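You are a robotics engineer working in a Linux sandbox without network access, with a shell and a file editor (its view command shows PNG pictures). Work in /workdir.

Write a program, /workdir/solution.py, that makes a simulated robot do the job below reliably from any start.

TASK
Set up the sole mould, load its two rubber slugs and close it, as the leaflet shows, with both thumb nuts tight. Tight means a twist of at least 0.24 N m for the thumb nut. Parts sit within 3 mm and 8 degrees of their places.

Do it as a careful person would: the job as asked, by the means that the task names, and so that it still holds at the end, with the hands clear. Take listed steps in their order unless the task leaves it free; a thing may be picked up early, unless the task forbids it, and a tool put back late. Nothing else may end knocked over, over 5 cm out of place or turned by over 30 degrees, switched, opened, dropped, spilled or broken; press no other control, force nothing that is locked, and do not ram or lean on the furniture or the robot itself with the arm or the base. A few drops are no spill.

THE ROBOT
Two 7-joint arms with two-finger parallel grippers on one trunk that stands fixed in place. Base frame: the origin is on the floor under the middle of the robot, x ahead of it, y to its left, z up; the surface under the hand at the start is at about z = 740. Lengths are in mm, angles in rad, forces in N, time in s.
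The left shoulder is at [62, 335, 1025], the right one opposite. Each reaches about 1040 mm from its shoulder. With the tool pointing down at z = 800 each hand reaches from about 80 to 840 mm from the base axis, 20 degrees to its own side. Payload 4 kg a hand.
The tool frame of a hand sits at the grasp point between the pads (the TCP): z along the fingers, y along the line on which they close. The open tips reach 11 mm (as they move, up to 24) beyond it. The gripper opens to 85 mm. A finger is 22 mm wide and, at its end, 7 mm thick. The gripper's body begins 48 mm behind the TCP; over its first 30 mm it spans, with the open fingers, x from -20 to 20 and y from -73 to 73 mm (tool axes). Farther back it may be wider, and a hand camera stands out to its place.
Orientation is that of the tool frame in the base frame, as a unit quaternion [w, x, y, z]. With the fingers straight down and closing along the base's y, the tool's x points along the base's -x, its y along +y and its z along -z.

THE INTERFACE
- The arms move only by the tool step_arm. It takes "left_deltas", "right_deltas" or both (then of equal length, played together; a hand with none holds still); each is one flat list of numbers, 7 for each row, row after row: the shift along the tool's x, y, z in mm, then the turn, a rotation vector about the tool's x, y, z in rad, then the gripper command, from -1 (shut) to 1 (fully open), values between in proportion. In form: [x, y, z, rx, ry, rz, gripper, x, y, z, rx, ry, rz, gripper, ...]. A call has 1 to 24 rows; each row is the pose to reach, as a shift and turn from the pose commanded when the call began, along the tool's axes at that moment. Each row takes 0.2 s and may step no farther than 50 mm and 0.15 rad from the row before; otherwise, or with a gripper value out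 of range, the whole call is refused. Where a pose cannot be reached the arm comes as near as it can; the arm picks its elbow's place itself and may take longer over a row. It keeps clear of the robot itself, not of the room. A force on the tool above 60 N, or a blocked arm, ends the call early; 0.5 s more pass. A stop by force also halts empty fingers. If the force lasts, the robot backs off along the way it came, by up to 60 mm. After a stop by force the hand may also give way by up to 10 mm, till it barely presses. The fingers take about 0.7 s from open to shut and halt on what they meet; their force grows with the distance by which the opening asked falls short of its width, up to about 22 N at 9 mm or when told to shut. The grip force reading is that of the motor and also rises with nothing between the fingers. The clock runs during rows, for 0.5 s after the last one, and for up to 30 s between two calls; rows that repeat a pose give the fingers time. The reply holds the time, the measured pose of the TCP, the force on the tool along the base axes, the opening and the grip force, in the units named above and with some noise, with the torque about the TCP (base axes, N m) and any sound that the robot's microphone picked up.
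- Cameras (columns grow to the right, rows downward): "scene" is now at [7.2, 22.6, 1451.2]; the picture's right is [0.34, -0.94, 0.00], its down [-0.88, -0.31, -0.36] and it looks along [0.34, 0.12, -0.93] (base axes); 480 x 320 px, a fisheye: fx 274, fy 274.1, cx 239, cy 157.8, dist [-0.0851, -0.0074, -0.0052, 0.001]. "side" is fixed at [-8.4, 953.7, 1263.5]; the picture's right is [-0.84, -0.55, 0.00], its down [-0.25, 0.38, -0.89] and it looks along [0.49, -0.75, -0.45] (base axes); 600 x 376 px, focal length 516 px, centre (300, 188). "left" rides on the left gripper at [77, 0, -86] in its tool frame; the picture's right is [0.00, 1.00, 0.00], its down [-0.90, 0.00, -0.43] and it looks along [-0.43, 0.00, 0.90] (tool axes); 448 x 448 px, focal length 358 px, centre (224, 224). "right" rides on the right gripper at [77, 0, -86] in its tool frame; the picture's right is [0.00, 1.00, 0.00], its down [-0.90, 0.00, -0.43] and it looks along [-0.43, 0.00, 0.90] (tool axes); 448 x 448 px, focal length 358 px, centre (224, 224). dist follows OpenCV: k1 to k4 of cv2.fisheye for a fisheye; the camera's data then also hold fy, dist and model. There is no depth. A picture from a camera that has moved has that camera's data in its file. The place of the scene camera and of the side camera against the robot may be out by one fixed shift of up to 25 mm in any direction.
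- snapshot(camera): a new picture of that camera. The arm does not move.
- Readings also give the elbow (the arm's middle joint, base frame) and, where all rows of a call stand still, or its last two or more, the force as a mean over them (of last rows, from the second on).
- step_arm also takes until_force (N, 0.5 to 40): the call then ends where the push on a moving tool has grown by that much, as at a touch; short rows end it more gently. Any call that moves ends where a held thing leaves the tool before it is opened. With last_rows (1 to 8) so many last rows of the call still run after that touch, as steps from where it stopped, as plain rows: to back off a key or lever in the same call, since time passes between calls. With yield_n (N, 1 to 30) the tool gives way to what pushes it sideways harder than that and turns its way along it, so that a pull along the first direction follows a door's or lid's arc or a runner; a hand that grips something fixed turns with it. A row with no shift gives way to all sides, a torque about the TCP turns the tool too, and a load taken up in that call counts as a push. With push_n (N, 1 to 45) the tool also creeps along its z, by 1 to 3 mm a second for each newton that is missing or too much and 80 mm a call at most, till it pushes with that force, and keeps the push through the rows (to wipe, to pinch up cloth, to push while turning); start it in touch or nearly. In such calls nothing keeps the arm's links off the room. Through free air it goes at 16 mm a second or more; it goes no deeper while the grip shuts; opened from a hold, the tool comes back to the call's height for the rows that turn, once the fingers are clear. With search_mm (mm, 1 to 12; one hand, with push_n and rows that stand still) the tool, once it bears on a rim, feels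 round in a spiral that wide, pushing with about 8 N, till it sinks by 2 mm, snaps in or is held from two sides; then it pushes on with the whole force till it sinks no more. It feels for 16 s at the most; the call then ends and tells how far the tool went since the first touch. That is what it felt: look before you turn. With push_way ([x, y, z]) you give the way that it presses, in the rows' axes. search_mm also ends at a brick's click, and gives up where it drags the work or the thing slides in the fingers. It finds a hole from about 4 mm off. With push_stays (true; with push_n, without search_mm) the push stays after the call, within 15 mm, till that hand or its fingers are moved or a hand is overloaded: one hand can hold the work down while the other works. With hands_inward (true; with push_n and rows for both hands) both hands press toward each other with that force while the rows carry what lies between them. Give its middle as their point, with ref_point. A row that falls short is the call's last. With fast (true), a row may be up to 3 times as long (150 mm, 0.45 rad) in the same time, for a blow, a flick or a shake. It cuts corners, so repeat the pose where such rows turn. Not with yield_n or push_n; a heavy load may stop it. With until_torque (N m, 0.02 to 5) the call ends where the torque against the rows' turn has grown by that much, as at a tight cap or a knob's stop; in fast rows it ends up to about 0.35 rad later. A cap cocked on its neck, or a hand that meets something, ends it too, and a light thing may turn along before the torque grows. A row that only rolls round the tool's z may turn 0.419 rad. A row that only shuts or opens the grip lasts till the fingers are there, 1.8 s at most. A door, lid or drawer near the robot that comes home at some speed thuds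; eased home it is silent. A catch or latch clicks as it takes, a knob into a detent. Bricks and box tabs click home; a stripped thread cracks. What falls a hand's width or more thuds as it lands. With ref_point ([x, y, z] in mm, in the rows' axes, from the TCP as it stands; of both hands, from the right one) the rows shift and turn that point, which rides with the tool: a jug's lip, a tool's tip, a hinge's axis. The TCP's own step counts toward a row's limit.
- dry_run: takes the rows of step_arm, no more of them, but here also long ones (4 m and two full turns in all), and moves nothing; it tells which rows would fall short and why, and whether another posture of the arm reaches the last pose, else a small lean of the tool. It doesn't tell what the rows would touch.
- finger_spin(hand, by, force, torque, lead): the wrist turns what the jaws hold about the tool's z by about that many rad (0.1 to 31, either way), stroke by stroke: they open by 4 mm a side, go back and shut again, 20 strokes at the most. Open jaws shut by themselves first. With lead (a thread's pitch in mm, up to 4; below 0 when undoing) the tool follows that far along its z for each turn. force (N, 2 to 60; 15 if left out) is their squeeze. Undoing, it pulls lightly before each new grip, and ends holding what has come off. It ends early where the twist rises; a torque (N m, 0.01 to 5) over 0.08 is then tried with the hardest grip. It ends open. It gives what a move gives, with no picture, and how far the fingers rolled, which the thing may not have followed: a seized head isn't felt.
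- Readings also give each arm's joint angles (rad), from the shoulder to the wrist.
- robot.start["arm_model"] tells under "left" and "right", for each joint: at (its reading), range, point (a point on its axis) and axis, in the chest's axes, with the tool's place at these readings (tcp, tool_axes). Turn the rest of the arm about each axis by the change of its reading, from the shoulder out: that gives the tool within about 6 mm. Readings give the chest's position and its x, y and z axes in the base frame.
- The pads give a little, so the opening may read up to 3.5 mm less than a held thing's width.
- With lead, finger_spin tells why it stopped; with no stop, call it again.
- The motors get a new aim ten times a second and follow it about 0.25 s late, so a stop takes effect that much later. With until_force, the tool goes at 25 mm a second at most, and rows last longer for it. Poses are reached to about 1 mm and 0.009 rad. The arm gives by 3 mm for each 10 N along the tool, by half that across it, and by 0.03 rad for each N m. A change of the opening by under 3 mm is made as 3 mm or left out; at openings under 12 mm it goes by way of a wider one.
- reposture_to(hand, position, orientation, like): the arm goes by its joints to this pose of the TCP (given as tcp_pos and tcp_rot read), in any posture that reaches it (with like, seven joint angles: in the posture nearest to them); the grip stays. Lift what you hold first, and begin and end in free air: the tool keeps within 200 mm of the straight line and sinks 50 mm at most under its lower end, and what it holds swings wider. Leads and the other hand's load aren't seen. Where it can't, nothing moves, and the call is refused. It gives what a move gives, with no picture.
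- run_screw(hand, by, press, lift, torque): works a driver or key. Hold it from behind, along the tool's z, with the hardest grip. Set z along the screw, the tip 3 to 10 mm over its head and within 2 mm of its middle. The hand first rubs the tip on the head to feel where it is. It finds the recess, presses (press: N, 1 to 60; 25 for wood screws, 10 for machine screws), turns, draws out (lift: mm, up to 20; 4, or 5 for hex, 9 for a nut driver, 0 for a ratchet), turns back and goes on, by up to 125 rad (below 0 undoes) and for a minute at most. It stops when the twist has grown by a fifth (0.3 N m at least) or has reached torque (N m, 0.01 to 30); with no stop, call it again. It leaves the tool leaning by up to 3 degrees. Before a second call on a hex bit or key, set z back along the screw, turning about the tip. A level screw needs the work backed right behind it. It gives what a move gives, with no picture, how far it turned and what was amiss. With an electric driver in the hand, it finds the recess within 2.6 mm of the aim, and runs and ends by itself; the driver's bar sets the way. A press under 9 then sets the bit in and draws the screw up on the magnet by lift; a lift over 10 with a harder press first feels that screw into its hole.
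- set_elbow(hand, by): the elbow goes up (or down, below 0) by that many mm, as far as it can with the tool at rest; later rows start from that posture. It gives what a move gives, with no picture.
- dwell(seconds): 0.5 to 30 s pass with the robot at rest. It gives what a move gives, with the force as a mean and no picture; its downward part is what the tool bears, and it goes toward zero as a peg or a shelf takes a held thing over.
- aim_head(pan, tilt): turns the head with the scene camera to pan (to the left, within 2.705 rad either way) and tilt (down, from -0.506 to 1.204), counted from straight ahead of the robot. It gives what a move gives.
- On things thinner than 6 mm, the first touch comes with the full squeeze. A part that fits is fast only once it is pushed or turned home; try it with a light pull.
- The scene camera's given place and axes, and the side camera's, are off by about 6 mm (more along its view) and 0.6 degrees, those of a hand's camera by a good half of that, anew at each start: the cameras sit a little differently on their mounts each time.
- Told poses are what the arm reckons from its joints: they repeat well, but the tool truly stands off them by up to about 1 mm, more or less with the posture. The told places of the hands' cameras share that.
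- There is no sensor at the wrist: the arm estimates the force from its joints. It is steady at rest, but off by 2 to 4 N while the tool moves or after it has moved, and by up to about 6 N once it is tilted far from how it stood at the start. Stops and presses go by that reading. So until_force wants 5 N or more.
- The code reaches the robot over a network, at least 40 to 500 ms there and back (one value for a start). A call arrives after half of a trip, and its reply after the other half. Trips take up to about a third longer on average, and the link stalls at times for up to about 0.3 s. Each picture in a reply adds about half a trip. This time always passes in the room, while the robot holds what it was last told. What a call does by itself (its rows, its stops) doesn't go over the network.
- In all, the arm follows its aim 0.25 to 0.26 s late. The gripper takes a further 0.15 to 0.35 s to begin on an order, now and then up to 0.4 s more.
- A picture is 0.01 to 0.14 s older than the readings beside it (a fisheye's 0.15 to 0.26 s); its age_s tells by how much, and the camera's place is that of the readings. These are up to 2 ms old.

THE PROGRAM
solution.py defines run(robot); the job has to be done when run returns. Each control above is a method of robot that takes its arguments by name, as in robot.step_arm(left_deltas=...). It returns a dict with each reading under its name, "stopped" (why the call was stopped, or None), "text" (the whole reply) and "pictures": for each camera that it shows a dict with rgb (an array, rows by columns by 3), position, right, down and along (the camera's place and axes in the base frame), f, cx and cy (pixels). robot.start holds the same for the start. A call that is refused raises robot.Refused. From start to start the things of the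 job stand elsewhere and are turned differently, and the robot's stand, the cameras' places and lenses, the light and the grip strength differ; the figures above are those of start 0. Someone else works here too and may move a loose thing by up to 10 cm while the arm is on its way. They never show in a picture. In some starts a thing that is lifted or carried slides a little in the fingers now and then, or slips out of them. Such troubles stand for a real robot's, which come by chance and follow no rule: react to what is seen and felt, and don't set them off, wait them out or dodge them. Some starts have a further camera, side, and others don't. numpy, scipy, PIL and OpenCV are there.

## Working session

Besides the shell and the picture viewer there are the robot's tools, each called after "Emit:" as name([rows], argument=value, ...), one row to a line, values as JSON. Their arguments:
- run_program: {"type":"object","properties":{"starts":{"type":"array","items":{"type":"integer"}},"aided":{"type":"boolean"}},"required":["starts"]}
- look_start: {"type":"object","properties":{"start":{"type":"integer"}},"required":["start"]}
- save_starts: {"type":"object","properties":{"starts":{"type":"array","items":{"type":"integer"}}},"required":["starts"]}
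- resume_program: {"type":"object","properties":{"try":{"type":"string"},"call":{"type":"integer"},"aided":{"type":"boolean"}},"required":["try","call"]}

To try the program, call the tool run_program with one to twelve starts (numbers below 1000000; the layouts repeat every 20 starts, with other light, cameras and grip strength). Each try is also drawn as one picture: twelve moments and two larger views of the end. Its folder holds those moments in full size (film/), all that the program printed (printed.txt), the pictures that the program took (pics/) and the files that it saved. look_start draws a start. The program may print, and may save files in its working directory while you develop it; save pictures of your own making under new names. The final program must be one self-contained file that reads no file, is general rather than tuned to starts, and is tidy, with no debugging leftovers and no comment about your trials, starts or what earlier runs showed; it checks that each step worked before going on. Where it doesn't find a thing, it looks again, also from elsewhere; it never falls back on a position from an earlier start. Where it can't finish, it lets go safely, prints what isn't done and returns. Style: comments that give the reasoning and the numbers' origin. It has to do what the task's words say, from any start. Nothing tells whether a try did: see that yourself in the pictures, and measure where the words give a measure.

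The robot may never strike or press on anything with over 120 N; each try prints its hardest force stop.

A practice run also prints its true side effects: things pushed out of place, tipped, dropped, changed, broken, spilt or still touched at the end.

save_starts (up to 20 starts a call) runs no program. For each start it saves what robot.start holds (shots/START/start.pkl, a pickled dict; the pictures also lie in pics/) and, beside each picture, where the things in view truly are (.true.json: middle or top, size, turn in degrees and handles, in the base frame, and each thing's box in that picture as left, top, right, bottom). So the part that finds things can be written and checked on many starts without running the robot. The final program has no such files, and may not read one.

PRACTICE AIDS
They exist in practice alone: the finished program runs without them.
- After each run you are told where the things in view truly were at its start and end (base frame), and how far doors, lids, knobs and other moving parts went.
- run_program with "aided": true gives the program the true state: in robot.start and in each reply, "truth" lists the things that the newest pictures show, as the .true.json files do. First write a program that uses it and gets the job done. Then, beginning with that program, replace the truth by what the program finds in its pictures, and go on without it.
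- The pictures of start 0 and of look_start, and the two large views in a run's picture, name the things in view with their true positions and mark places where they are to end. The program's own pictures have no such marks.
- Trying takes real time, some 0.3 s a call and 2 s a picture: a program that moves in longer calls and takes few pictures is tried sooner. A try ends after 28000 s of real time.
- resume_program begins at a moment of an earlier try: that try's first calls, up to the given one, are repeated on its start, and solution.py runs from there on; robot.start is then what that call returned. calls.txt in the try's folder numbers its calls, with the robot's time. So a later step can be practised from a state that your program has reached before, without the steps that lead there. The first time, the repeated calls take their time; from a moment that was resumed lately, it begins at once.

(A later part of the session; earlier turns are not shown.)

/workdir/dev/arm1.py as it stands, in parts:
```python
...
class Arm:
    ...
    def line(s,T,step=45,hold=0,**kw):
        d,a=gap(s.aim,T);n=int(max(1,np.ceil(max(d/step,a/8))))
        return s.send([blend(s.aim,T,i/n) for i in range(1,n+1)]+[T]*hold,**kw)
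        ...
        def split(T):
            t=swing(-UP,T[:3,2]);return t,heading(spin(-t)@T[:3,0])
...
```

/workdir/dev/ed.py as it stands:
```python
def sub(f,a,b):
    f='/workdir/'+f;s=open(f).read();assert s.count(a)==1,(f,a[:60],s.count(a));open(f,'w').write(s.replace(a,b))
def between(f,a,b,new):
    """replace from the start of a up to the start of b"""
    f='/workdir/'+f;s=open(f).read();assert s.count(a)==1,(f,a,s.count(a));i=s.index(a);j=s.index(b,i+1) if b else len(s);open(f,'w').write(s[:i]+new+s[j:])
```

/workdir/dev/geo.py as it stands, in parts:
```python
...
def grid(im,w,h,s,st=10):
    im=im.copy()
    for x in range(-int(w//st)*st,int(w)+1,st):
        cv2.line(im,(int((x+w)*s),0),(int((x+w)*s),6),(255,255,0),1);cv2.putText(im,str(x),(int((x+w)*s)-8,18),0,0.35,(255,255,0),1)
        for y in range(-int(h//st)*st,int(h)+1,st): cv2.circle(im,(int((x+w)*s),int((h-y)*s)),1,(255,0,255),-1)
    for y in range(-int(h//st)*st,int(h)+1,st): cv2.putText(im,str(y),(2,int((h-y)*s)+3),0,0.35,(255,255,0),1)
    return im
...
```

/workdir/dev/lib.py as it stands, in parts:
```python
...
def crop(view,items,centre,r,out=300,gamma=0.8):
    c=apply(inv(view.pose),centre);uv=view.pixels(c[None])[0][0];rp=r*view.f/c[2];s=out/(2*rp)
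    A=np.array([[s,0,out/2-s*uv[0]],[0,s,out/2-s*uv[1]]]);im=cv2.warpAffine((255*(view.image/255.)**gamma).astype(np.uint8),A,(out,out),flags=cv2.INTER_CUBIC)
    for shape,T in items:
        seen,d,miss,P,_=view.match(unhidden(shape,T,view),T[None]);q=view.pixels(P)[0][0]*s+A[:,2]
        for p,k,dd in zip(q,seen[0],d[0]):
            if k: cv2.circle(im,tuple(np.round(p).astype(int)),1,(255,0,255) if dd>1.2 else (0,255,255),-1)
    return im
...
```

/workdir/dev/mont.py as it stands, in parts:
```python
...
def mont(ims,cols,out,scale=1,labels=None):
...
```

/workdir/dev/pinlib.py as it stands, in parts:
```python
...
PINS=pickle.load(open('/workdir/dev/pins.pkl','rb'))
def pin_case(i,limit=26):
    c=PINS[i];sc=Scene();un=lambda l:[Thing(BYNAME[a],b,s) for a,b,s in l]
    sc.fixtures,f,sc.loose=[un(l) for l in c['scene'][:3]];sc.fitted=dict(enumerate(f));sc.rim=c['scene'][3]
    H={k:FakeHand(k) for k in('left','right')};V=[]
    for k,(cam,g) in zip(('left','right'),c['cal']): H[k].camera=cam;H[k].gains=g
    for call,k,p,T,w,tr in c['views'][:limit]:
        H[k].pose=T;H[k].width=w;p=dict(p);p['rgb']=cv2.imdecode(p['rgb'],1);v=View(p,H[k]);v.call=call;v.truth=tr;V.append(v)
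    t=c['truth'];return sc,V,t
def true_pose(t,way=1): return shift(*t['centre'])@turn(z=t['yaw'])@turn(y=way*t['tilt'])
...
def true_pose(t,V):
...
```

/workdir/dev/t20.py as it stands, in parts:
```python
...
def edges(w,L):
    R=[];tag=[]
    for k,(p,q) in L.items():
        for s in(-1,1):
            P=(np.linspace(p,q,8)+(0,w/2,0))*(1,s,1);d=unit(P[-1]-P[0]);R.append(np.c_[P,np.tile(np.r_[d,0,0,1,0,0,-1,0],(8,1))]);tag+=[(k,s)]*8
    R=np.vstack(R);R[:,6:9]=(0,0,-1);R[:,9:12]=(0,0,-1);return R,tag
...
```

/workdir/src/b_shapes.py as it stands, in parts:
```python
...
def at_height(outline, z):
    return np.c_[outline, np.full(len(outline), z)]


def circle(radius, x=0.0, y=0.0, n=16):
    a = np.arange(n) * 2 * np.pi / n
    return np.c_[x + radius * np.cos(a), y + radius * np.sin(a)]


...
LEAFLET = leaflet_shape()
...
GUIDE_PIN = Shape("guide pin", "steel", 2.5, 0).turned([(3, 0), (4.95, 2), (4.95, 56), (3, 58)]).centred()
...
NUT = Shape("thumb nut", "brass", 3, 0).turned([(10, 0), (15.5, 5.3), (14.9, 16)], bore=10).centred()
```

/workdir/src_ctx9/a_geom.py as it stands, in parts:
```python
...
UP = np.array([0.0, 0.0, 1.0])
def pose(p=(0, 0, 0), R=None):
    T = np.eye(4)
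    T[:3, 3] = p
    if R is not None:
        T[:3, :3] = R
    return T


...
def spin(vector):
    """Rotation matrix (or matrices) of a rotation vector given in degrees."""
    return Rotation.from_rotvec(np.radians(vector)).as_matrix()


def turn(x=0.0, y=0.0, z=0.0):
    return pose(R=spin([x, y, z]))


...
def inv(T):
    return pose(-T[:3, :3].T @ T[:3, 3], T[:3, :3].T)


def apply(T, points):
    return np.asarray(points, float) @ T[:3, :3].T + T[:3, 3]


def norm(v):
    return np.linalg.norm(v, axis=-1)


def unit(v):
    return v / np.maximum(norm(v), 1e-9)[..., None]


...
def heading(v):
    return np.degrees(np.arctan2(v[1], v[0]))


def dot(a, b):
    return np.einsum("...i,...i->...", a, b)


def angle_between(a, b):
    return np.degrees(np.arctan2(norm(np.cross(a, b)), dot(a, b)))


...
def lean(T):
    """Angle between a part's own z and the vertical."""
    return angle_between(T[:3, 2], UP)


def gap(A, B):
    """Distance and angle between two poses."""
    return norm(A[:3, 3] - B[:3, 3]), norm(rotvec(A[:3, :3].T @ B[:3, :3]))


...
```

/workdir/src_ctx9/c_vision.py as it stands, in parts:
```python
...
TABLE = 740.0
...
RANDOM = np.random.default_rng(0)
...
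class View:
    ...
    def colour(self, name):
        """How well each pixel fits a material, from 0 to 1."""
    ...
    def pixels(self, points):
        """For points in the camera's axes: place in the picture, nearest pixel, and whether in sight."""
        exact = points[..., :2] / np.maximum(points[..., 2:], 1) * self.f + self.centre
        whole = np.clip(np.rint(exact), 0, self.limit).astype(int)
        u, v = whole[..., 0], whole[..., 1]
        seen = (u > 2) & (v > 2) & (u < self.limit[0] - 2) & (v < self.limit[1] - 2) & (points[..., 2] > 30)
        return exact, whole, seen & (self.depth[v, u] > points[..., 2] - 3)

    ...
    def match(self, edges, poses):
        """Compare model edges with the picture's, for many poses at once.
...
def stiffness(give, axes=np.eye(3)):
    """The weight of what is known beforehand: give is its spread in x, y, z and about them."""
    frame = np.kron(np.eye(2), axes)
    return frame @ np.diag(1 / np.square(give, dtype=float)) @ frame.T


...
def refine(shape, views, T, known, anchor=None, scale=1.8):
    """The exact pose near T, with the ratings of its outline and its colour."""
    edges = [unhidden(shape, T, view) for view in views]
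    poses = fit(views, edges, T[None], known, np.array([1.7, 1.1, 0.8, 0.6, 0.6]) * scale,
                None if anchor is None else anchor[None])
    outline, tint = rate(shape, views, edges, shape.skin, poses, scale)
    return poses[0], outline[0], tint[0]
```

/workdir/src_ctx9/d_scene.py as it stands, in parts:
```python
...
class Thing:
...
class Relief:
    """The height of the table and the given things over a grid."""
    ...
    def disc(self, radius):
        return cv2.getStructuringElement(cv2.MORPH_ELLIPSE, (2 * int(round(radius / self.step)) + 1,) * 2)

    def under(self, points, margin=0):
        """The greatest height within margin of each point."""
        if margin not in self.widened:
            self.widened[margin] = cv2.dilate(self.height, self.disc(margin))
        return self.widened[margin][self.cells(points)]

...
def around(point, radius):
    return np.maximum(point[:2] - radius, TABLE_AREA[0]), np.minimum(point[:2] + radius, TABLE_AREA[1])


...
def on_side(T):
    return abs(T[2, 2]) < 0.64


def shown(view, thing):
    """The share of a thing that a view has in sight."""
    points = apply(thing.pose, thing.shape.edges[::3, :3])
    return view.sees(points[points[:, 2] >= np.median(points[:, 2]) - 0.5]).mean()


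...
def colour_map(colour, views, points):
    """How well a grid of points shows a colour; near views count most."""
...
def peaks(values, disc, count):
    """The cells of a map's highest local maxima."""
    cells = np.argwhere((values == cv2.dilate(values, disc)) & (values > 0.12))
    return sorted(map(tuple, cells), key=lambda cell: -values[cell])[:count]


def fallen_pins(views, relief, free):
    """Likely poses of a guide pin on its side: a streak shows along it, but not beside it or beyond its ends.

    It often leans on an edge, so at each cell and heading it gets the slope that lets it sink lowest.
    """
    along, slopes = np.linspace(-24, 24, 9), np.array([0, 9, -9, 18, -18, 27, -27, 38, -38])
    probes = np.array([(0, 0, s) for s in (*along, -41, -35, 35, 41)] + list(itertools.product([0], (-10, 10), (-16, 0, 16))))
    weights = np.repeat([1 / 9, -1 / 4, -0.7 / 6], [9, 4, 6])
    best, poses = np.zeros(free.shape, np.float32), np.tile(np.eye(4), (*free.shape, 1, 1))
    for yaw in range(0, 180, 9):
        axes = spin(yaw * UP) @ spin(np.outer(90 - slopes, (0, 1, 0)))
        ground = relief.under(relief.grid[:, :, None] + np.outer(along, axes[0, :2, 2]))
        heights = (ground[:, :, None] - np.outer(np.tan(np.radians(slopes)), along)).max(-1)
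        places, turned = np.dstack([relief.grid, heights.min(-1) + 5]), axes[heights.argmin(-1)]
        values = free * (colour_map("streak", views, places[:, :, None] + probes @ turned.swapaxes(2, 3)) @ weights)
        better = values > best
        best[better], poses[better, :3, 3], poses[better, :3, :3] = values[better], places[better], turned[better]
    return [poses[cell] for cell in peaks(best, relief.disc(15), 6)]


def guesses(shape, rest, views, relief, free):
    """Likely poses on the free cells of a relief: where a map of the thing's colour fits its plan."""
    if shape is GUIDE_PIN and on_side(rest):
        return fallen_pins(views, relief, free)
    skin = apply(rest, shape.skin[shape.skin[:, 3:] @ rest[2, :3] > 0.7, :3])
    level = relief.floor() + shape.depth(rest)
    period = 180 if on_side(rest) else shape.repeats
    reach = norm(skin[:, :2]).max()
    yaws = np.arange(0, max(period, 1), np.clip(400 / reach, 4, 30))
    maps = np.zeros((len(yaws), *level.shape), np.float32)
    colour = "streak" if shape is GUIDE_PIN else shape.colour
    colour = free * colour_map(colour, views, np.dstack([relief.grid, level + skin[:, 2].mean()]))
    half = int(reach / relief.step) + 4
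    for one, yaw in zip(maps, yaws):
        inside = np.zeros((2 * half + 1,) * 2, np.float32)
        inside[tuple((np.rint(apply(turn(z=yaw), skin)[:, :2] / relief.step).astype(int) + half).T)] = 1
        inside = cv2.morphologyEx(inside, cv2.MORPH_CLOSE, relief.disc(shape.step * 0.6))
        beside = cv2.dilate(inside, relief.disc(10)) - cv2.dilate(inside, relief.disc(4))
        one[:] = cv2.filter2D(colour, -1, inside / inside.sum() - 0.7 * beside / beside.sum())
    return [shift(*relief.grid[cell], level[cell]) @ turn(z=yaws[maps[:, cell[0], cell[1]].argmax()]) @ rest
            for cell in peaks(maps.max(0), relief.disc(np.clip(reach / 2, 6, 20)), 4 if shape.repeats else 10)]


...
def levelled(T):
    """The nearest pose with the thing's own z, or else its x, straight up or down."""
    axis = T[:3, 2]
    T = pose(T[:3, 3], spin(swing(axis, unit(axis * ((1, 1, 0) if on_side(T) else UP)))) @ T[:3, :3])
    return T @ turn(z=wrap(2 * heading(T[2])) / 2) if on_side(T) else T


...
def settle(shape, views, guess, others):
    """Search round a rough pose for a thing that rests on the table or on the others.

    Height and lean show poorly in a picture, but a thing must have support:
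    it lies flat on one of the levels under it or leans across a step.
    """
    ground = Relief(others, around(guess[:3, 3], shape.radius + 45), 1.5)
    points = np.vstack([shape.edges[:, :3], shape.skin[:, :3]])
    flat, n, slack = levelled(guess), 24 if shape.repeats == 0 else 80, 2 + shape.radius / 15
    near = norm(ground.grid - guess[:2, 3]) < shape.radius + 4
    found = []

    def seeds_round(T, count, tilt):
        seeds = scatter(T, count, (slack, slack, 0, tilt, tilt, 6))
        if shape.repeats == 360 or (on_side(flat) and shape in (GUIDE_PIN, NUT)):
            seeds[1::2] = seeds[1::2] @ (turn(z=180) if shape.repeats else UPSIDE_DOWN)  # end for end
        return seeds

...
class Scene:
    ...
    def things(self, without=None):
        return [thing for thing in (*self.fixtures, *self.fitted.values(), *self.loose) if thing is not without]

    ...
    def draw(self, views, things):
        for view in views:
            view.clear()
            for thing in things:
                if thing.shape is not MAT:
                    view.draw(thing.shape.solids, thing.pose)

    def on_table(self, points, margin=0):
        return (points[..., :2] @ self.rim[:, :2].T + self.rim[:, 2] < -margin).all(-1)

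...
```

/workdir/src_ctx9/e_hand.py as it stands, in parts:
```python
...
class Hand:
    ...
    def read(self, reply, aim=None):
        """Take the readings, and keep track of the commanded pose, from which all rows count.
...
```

View /workdir/dev/o.png

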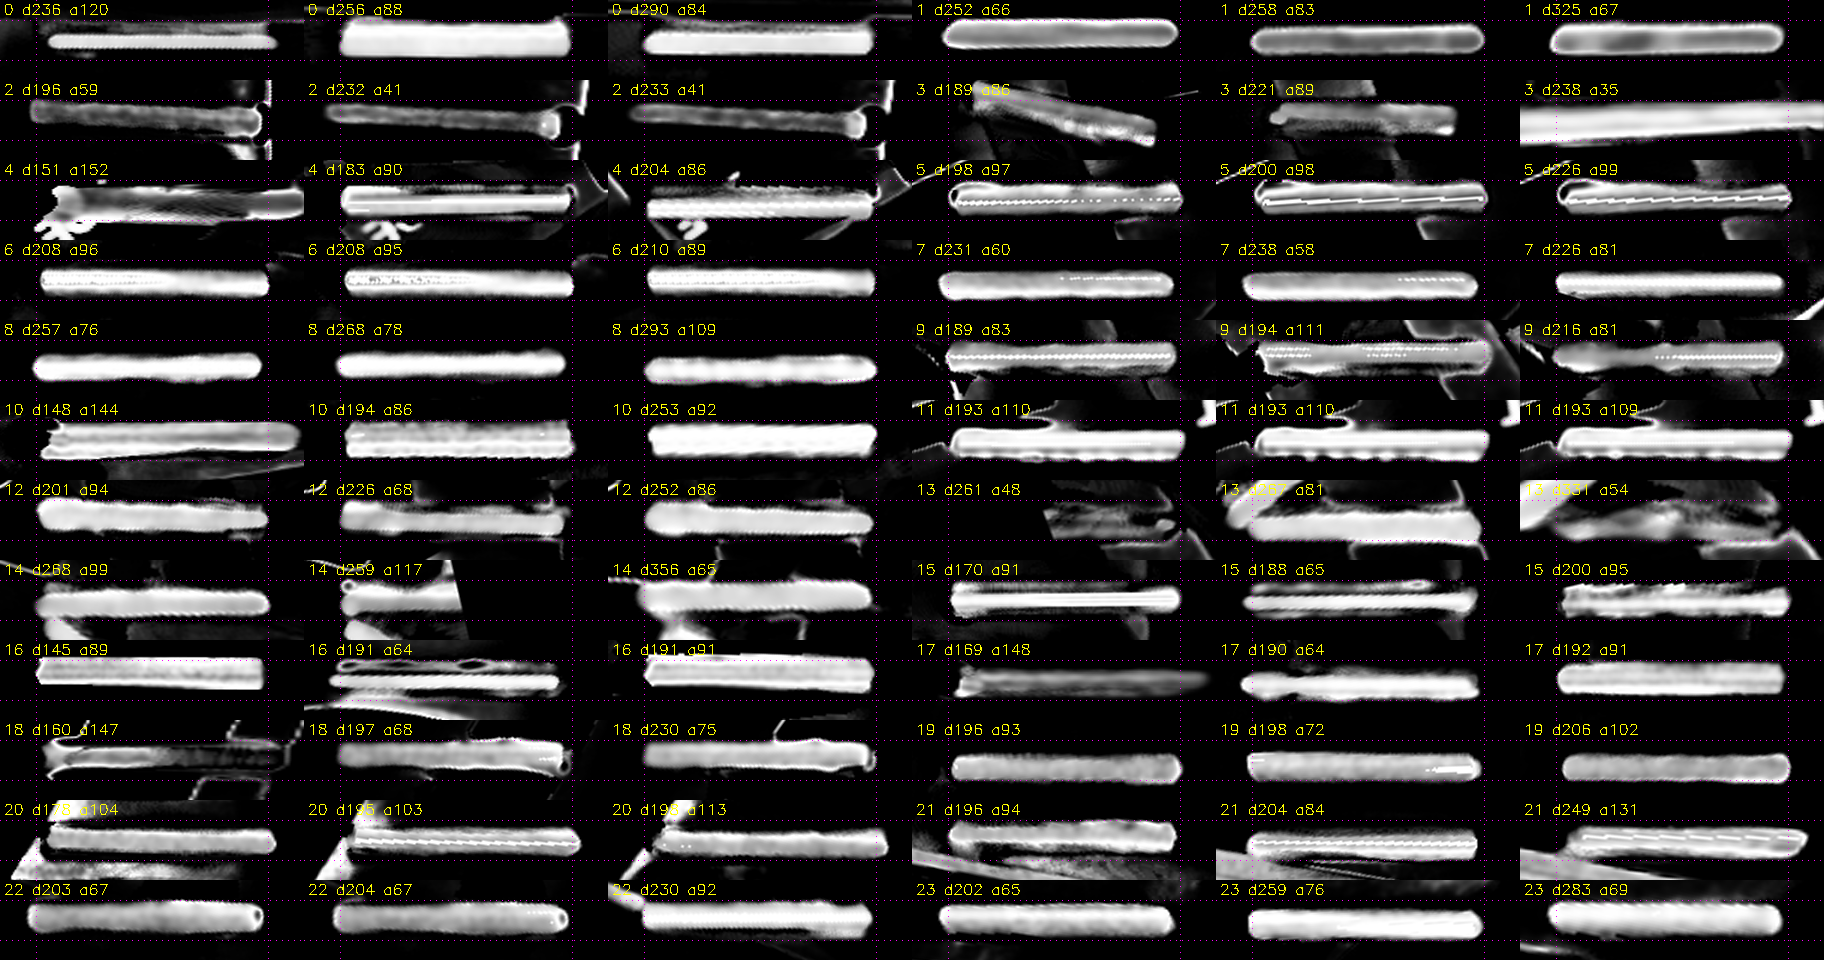

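```bash
cd /workdir; python3 - <<'E'
exec(open('/workdir/dev/ed.py').read())
between('src/d_scene.py','def fallen_pins','def guesses','''def lay_pins(relief, spots):
    """Poses of a guide pin on its side, for rows of x, y and heading.

    It often leans on an edge, so each gets the slope that lets it sink lowest.
    """
    along, slopes = np.linspace(-26, 26, 14), np.array(sorted(range(-40, 41, 2), key=abs))
    headings = spin(spots[:, 2:] * UP)
    ground = relief.under(spots[:, None, :2] + along[:, None] * headings[:, None, :2, 0])
    heights = (ground[:, None] - np.outer(np.tan(np.radians(slopes)), along)).max(-1) + 5 / np.cos(np.radians(slopes))
    poses = np.tile(np.eye(4), (len(spots), 1, 1))
    poses[:, :3, :3] = headings @ spin(np.outer(90 - slopes, (0, 1, 0)))[heights.argmin(1)]
    poses[:, :3, 3] = np.c_[spots[:, :2], heights.min(1)]
    return poses


def streaks(views, poses):
    """How clearly a streak fills the barrel of each guide pin, and stops beside it and at its ends.

    Its flanks mirror the ground, which leaves it no outline to match. Seen
    end on it hardly shines, so such views count less.
    """
    # Each probe: along the pin, across it, and towards the camera.
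    groups = [list(itertools.product(*axes)) for axes in ((np.linspace(-25.5, 25.5, 12), (-2.5, 0, 2.5), [4.5]),
                                                          (np.linspace(-24, 24, 5), (-7, -5, 5, 7), [0]),
                                                          ((-35, -32, -29, 29, 32, 35), (-1.5, 1.5), [4.5]))]
    probes, places, ways = np.vstack(groups), poses[:, :3, 3], poses[:, :3, 2]
    total = count = 0
    for view in views:
        across = np.cross(ways, unit(view.pose[:3, 3] - places))
        axes = np.stack([ways, unit(across), np.cross(unit(across), ways)], axis=1)
        _, whole, seen = view.pixels(apply(inv(view.pose), places[:, None] + probes @ axes))
        weight = seen * dot(across, across)[:, None]
        total, count = total + weight * view.colour("streak")[whole[..., 1], whole[..., 0]], count + weight
    starts = np.cumsum([0] + [len(group) for group in groups[:2]])
    on, beside, beyond = (np.add.reduceat(total, starts, 1) / np.maximum(np.add.reduceat(count, starts, 1), 8)).T
    return (on - 0.7 * beside - 0.6 * beyond) / (0.4 + 0.6 * on)


def fallen_pins(views, relief, free):
    """Likely poses of a guide pin on its side, from every heading at each free cell that shines."""
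    shines = np.max([colour_map("streak", views, np.dstack([relief.grid, relief.under(relief.grid, margin) + 7]))
                     for margin in (0, 12)], axis=0)
    cells = free & (shines > 0.15)
    best, poses = np.zeros(free.shape, np.float32), np.tile(np.eye(4), (*free.shape, 1, 1))
    for yaw in range(0, 180, 8):
        tried, values = np.zeros_like(poses), np.zeros_like(best)
        tried[cells] = lay_pins(relief, at_height(relief.grid[cells], yaw))
        values[cells] = streaks(views, tried[cells])
        poses[values > best], best = tried[values > best], np.maximum(best, values)
    return [poses[cell] for cell in peaks(best, relief.disc(15), 6)]


def settle_pin(views, guess, ground):
    """A random search, ever closer round the best spots so far."""
    spots = np.r_[guess[:2, 3], heading(guess[:3, 2])][None]
    for spread in (4, 2, 1, 0.5):
        spots = np.vstack([spots, spots[RANDOM.integers(len(spots), size=600)] + RANDOM.normal(size=(600, 3)) * spread * (1, 1, 2)])
        values = streaks(views, lay_pins(ground, spots))
        spots = spots[np.argsort(-values)[:12]]
    return Thing(GUIDE_PIN, lay_pins(ground, spots[:1])[0], values.max())


'''.replace("* spread * (1, 1, 2)","* (1, 1, 2) * spread"))
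sub('src/d_scene.py','''    points = np.vstack([shape.edges[:, :3], shape.skin[:, :3]])
    flat,''','''    if shape is GUIDE_PIN and on_side(guess):
        return settle_pin(views, guess, ground)
    points = np.vstack([shape.edges[:, :3], shape.skin[:, :3]])
    flat,''')
sub('src/d_scene.py',"(on_side(flat) and shape in (GUIDE_PIN, NUT))","(on_side(flat) and shape is NUT)")
E
cat > dev/t55.py <<'E'
exec(open('/workdir/dev/pinlib.py').read())
# discover from the first pair of views that show the pin, then from later pairs
for i in map(int,sys.argv[1:]) if len(sys.argv)>1 else range(len(PINS)):
    sc,V,t=pin_case(i);T=true_pose(t,V);th=Thing(GUIDE_PIN,T);o=f'{i} t{t["tilt"]}:'
    sc.loose=[x for x in sc.loose if not(x.shape is GUIDE_PIN and on_side(x.pose))];L=list(sc.loose)
    pairs=[(a,b) for a,b in zip(V,V[1:]) if b.call-a.call<=3 and a.hand is b.hand and gap(a.tool,b.tool)[1]>60 and min(shown(a,th),shown(b,th))>.8][:3]
    for W in pairs:
        W=list(W);sc.loose=list(L);t0=time.time()
        spot=T[:3,3]*0+np.mean([v.pose[:3,3]+v.pose[:3,2]*(755-v.pose[2,3])/v.pose[2,2] for v in W],0)
        sc.draw(W,sc.things());area=around(spot,170);rel=Relief(sc.things(),area)
        free=(Relief([x for x in sc.things() if x.shape.colour=='steel' or x.shape is LEAFLET],area).under(rel.grid,4)==TABLE)&sc.on_table(rel.grid)
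        F=[settle(GUIDE_PIN,W,g,sc.things()) for g in fallen_pins(W,rel,free)]
        lying=[x['centre'] for v in W for x in v.truth if x['name']=='guide pin' and 20<x.get('tilt',0)<160]
        good=sorted([f for f in F if norm(f.place-T[:3,3])<8],key=lambda f:-f.score);bad=[f.score for f in F if norm(f.place-np.array(lying)).min()>15]
        if good: e=apply(inv(levelled(T)@turn(z=0)),good[0].place);a=angle_between(good[0].pose[:3,2],T[:3,2]);o+=f' [{good[0].score:.2f} e{np.round(good[0].place-T[:3,3]).astype(int)} a{min(a,180-a):.0f}'
        else: o+=' [MISS'
        o+=f' f{max(bad,default=0):.2f}]'
    print(o,f'{time.time()-t0:.1f}s',flush=True)
E
python3 dev/t55.py
```

```text
0 t90: [0.86 e[1 0 0] a2 f0.83] [0.89 e[1 0 0] a2 f0.81] [0.87 e[0 0 0] a2 f0.65] 0.7s
1 t90: [0.76 e[1 0 0] a0 f0.75] [0.70 e[1 0 0] a0 f0.76] [0.69 e[2 0 0] a2 f0.52] 0.5s
2 t63: [0.59 e[1 0 1] a6 f0.96] [0.52 e[ 2 -1  1] a3 f0.52] [0.53 e[3 1 1] a4 f0.78] 0.5s
3 t71: [MISS f0.61] [0.79 e[-1  2  1] a37 f0.77] [0.63 e[-1  2  1] a38 f0.80] 0.6s
4 t90: [0.66 e[-1  0  0] a1 f0.73] [0.76 e[-1  0  0] a1 f0.76] [0.78 e[-1  0  0] a2 f0.66] 0.5s
5 t90: [0.78 e[1 1 0] a1 f0.72] [0.73 e[0 0 0] a1 f0.96] [0.78 e[0 0 0] a2 f0.61] 0.6s
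6 t90: [0.66 e[ 0 -1  0] a5 f0.69] [0.72 e[ 0 -1  0] a4 f0.96] [0.77 e[ 1 -1  0] a1 f0.70] 0.6s
7 t90: [0.83 e[ 1 -2  0] a0 f0.89] [0.84 e[1 0 0] a1 f0.61] [0.86 e[0 0 0] a1 f0.50] 0.6s
8 t90: [0.89 e[-1 -1  0] a1 f0.87] [0.86 e[-2 -1  0] a0 f0.98] 0.5s
9 t90: [0.63 e[ 1 -1  0] a0 f0.87] [0.66 e[-2  1  0] a1 f0.83] [0.60 e[-1  0  0] a1 f0.65] 0.6s
10 t90: [0.91 e[ 0 -1  0] a1 f0.77] [0.92 e[ 0 -1  0] a1 f0.86] [0.94 e[0 0 0] a0 f0.64] 0.7s
11 t90: [0.87 e[0 0 0] a3 f0.90] [0.84 e[ 0 -1  0] a2 f0.68] [0.89 e[0 1 0] a3 f0.58] 0.5s
12 t73: [0.79 e[-2  1  0] a6 f0.77] [0.86 e[-1  0  0] a4 f0.71] [0.75 e[0 0 0] a2 f0.77] 0.5s
13 t73: [MISS f0.60] [0.68 e[-2  0  0] a1 f0.64] [0.73 e[-1  0  0] a1 f0.60] 0.5s
14 t107: [0.76 e[ 1 -1  0] a3 f0.62] [0.73 e[0 0 0] a3 f0.67] [0.65 e[-1 -1  0] a3 f0.60] 0.5s
15 t90: [0.84 e[-2  0  0] a0 f0.62] [0.86 e[-1  0  0] a1 f0.67] [0.85 e[-1  0  0] a1 f0.65] 0.6s
16 t90: [0.60 e[-2  0  0] a2 f0.59] [0.70 e[-1  1  0] a0 f0.71] [0.74 e[-1  1  0] a0 f0.62] 0.6s
17 t90: [0.88 e[0 0 0] a1 f0.71] [0.80 e[-1  0  0] a0 f0.65] [0.86 e[0 0 0] a1 f0.64] 0.6s
18 t90: [0.87 e[-1 -1 -1] a1 f0.61] [0.88 e[ 0 -2 -1] a1 f0.80] [0.82 e[-1 -1 -1] a1 f0.81] 0.5s
19 t90: [0.88 e[0 0 0] a1 f0.72] [0.88 e[0 0 0] a0 f0.68] [0.82 e[0 1 0] a1 f0.84] 0.5s
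20 t90: [0.80 e[2 1 0] a1 f0.65] [0.79 e[1 1 0] a1 f0.65] [0.75 e[0 1 0] a2 f0.51] 0.5s
21 t90: [0.73 e[0 0 0] a0 f0.55] [0.64 e[0 0 0] a1 f0.59] [0.64 e[0 0 0] a0 f0.81] 0.4s
22 t90: [0.78 e[-1  0  0] a1 f0.78] [0.73 e[ 0 -1  0] a1 f0.73] [0.83 e[-1  1  0] a1 f0.70] 0.5s
23 t90: [0.76 e[-1 -1  0] a3 f0.62] [0.84 e[0 0 0] a3 f0.83] [0.84 e[0 0 0] a1 f0.66] 0.4s
```

```bash
cd /workdir; cat > dev/t56.py <<'E'
exec(open('/workdir/dev/pinlib.py').read())
B=[];G=[]
for i in range(len(PINS)):
    sc,V,t=pin_case(i);T=true_pose(t,V);th=Thing(GUIDE_PIN,T);o=f'{i} t{t["tilt"]}:'
    sc.loose=[x for x in sc.loose if not(x.shape is GUIDE_PIN and on_side(x.pose))];L=list(sc.loose)
    pairs=[(a,b) for a,b in zip(V,V[1:]) if b.call-a.call<=3 and a.hand is b.hand and gap(a.tool,b.tool)[1]>60 and min(shown(a,th),shown(b,th))>.8][:int(sys.argv[1])]
    for W in pairs:
        W=list(W);sc.loose=list(L)
        spot=np.mean([v.pose[:3,3]+v.pose[:3,2]*(755-v.pose[2,3])/v.pose[2,2] for v in W],0)
        sc.draw(W,sc.things());area=around(spot,170);rel=Relief(sc.things(),area)
        free=(Relief([x for x in sc.things() if x.shape.colour=='steel' or x.shape is LEAFLET],area).under(rel.grid,4)==TABLE)&sc.on_table(rel.grid)
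        F=[settle(GUIDE_PIN,W,g,sc.things()) for g in fallen_pins(W,rel,free)]
        lying=[x['centre'] for v in W for x in v.truth if x['name']=='guide pin' and 20<x.get('tilt',0)<160]
        good=[f.score for f in F if norm(f.place-T[:3,3])<8];bad=[f for f in F if norm(f.place-np.array(lying)).min()>15]
        o+=f' {max(good,default=0):.2f}/{max([f.score for f in bad],default=0):.2f}'
        for f in bad: B.append((f.score,f'{i} {f.score:.2f} t{lean(f.pose):.0f}',np.hstack([crop(v,[(GUIDE_PIN,f.pose)],f.place,42,150) for v in W])))
    G.append(o)
print('\n'.join(a+'   '+b+'   '+c for a,b,c in zip(G[::3],G[1::3],G[2::3])))
B.sort(key=lambda b:-b[0]);B=B[:36]
mont([b[2] for b in B],6,'/workdir/dev/o.png',labels=[b[1] for b in B])
E
python3 dev/t56.py 1
```

```text
0 t90: 0.86/0.83   1 t90: 0.76/0.78   2 t63: 0.58/0.95
3 t71: 0.00/0.61   4 t90: 0.65/0.73   5 t90: 0.78/0.72
6 t90: 0.65/0.69   7 t90: 0.83/0.88   8 t90: 0.89/0.86
9 t90: 0.63/0.87   10 t90: 0.90/0.81   11 t90: 0.87/0.83
12 t73: 0.79/0.77   13 t73: 0.00/0.70   14 t107: 0.77/0.69
15 t90: 0.84/0.63   16 t90: 0.61/0.59   17 t90: 0.88/0.71
18 t90: 0.87/0.61   19 t90: 0.88/0.75   20 t90: 0.81/0.65
21 t90: 0.72/0.55   22 t90: 0.78/0.78   23 t90: 0.76/0.62
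```

View /workdir/dev/o.png

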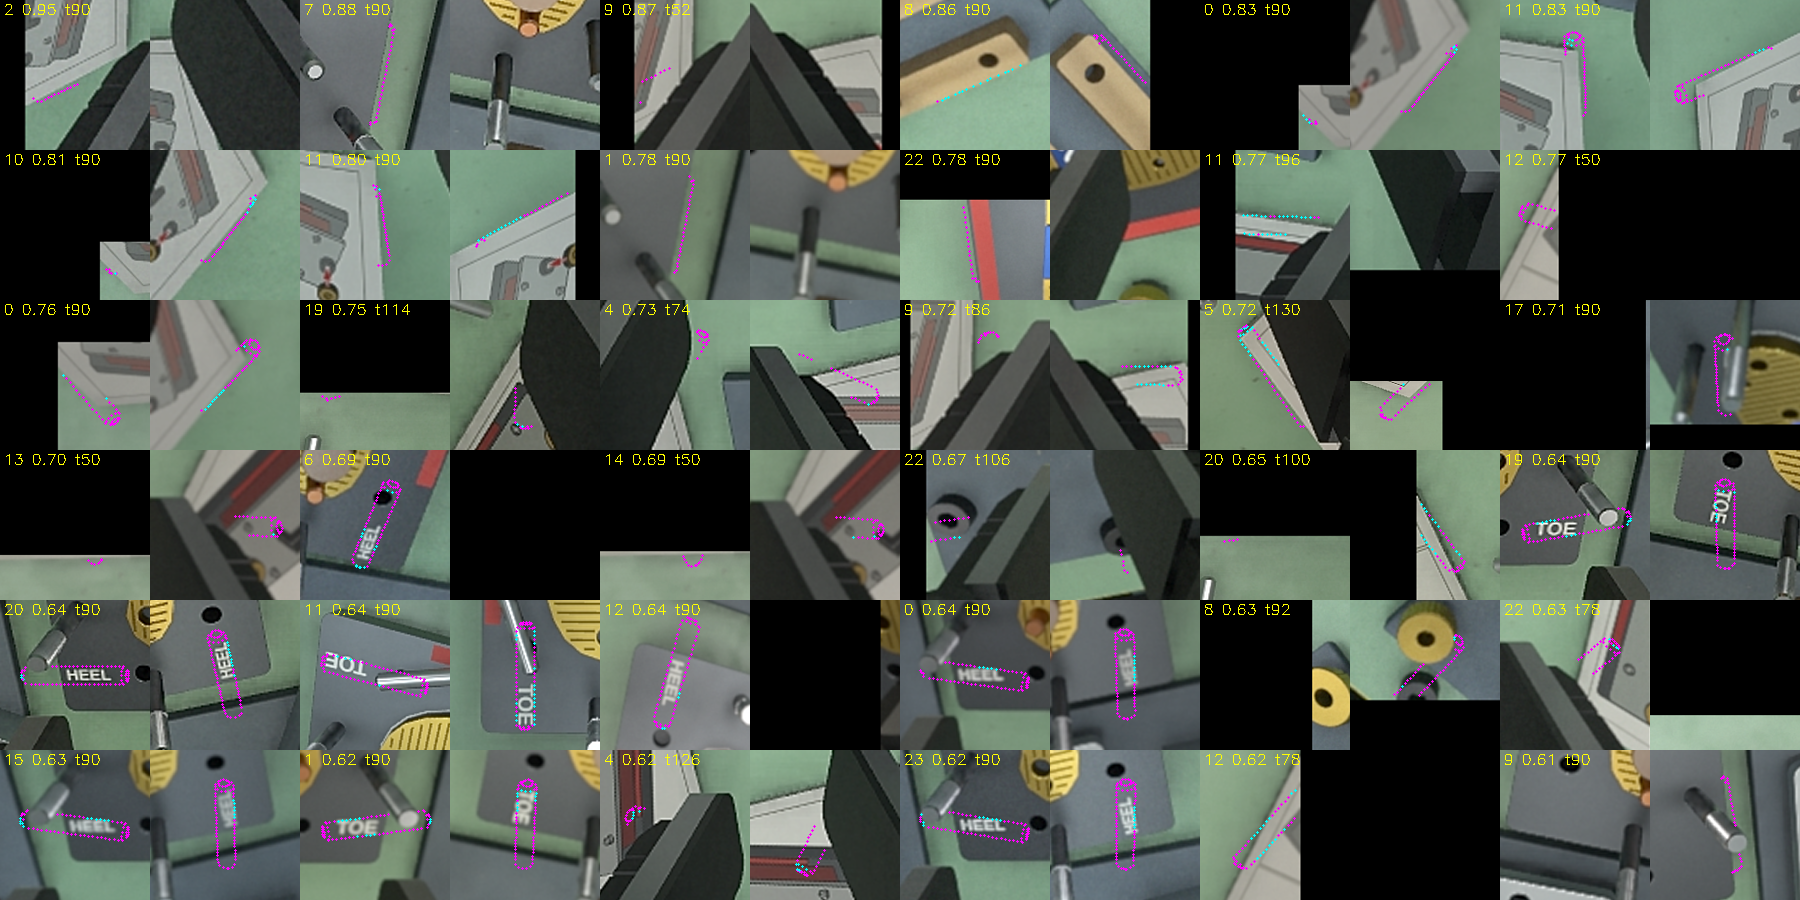

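```bash
cd /workdir; python3 - <<'E'
exec(open('/workdir/dev/ed.py').read())
between('src/d_scene.py','def streaks','def fallen_pins','''def streaks(views, poses):
    """How clearly a streak fills the whole barrel of each guide pin, and stops beside it and at its ends.

    Its flanks mirror the ground, which leaves it no outline to match. Seen
    end on it hardly shines, so such views count less.
    """
    # 36 probes on it, 20 beside it and 12 beyond it: along the pin, across it, and towards the camera.
    probes = np.array([*itertools.product(np.linspace(-25.5, 25.5, 12), (-2.5, 0, 2.5), [4.5]),
                       *itertools.product(np.linspace(-24, 24, 5), (-7, -5, 5, 7), [0]),
                       *itertools.product((-35, -32, -29, 29, 32, 35), (-1.5, 1.5), [4.5])])
    places, ways, total, count = poses[:, :3, 3], poses[:, :3, 2], 0, 0
    for view in views:
        across = np.cross(ways, unit(view.pose[:3, 3] - places))
        axes = np.stack([ways, unit(across), np.cross(unit(across), ways)], axis=1)
        _, whole, seen = view.pixels(apply(inv(view.pose), places[:, None] + probes @ axes))
        weight = np.where(np.arange(len(probes)) < 36, seen, seen[:, :36].mean(1, keepdims=True)) * dot(across, across)[:, None]
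        total, count = total + weight * view.colour("streak")[whole[..., 1], whole[..., 0]], count + weight
    on, beside, beyond = np.split(total / np.maximum(count, 0.5), (36, 56), axis=1)
    on = np.sort(on.reshape(-1, 12, 3).mean(2)) @ np.linspace(1 / 6, 0, 12)  # its dullest stretches count most
    return (on - 0.7 * beside.mean(1) - 0.6 * beyond.mean(1)) / (0.4 + 0.6 * on)


''')
E
python3 dev/t56.py 3
```

```text
0 t90: 0.84/0.33 0.88/0.36 0.85/0.42   1 t90: 0.74/0.29 0.68/0.45 0.67/0.35   2 t63: 0.52/0.43 0.39/0.41 0.42/0.43
3 t71: 0.50/0.30 0.77/0.81 0.55/0.63   4 t90: 0.63/0.33 0.74/0.30 0.75/0.26   5 t90: 0.73/0.30 0.69/0.28 0.75/0.27
6 t90: 0.65/0.41 0.70/0.27 0.74/0.37   7 t90: 0.79/0.37 0.81/0.48 0.85/0.42   8 t90: 0.88/0.50 0.84/0.43
9 t90: 0.57/0.42 0.60/0.46 0.58/0.35   10 t90: 0.90/0.54 0.91/0.42 0.93/0.36   11 t90: 0.84/0.52 0.81/0.49 0.87/0.47
12 t73: 0.76/0.31 0.84/0.31 0.71/0.34   13 t73: 0.36/0.36 0.66/0.29 0.72/0.45   14 t107: 0.76/0.40 0.72/0.29 0.62/0.46
15 t90: 0.83/0.55 0.85/0.55 0.84/0.31   16 t90: 0.59/0.45 0.70/0.49 0.72/0.36   17 t90: 0.87/0.42 0.79/0.40 0.77/0.38
18 t90: 0.84/0.47 0.83/0.39 0.78/0.00   19 t90: 0.87/0.40 0.85/0.49 0.81/0.85   20 t90: 0.78/0.38 0.76/0.37 0.73/0.32
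21 t90: 0.70/0.27 0.62/0.37 0.60/0.32   22 t90: 0.71/0.36 0.70/0.35 0.81/0.38   23 t90: 0.72/0.32 0.82/0.71 0.84/0.46
```

View /workdir/dev/o.png

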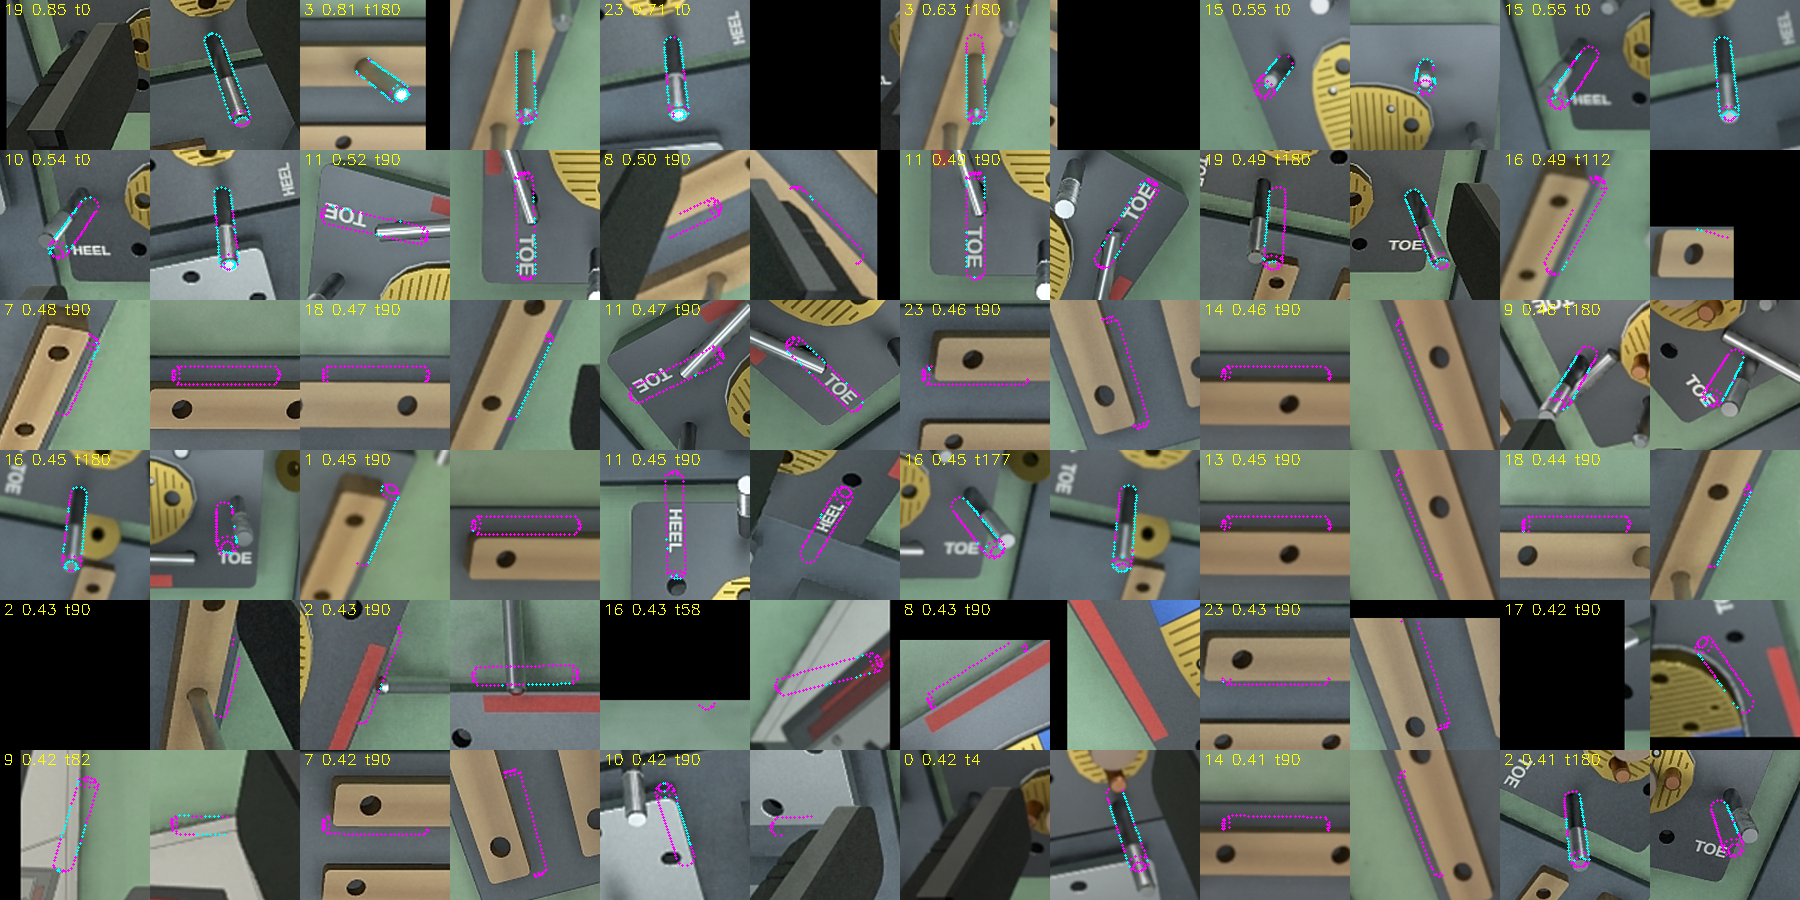

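```bash
cd /workdir; sed -i 's/sorted(range(-40, 41, 2), key=abs)/sorted(range(-38, 39, 2), key=abs)/' src/d_scene.py; cat > dev/t57.py <<'E'
exec(open('/workdir/dev/pinlib.py').read())
P=[]
for i in range(len(PINS)):
    sc,V,t=pin_case(i);T=true_pose(t,V);th=Thing(GUIDE_PIN,T)
    sc.loose=[x for x in sc.loose if not(x.shape is GUIDE_PIN and on_side(x.pose))];L=list(sc.loose)
    pairs=[(a,b) for a,b in zip(V,V[1:]) if b.call-a.call<=3 and a.hand is b.hand and gap(a.tool,b.tool)[1]>60 and min(shown(a,th),shown(b,th))>.8][:4]
    for W in pairs:
        W=list(W);sc.loose=list(L)
        spot=np.mean([v.pose[:3,3]+v.pose[:3,2]*(755-v.pose[2,3])/v.pose[2,2] for v in W],0)
        sc.draw(W,sc.things());area=around(spot,170);rel=Relief(sc.things(),area)
        free=(Relief([x for x in sc.things() if x.shape.colour=='steel' or x.shape is LEAFLET],area).under(rel.grid,4)==TABLE)&sc.on_table(rel.grid)
        F=[settle(GUIDE_PIN,W,g,sc.things()) for g in fallen_pins(W,rel,free)]
        lying=[x['centre'] for v in W for x in v.truth if x['name']=='guide pin' and 20<x.get('tilt',0)<160]
        for f in F:
            d=norm(f.place-np.array(lying)).min()
            o=refine(GUIDE_PIN,W,f.pose,stiffness((1,1,.5,1,1,1)),scale=2.2)[1]
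            if d<8 or d>15: P.append((d<8,f.score,o,i,sum(shown(v,f) for v in W)))
P=np.array(P,float);pickle.dump(P,open('/workdir/dev/t57.pkl','wb'))
im=np.full((520,520,3),255,np.uint8)
for k in range(11): cv2.line(im,(k*50+10,10),(k*50+10,510),(220,)*3);cv2.line(im,(10,k*50+10),(510,k*50+10),(220,)*3)
for g,a,b,i,s in P: cv2.circle(im,(int(a*500+10),int(510-b*500)),3 if s>1.4 else 1,(0,160,0) if g else (255,0,0),-1)
mont([im],1,'/workdir/dev/o.png')
print(P[(P[:,0]==1)&(P[:,1]<.6)])
E
python3 dev/t57.py
```

```text
[[ 1.    0.53  0.74  2.    2.  ]
 [ 1.    0.39  0.52  2.    2.  ]
 [ 1.    0.42  0.51  2.    2.  ]
 [ 1.    0.44  0.65  2.    2.  ]
 [ 1.    0.44  0.65  2.    2.  ]
 [ 1.    0.5   0.62  3.    2.  ]
 [ 1.    0.54  0.7   3.    2.  ]
 [ 1.    0.49  0.65  3.    2.  ]
 [ 1.    0.57  0.54  9.    1.7 ]
 [ 1.    0.57  0.59  9.    2.  ]
 [ 1.    0.37  0.44 13.    2.  ]
 [ 1.    0.36  0.45 14.    2.  ]
 [ 1.    0.59  0.48 16.    2.  ]]
```

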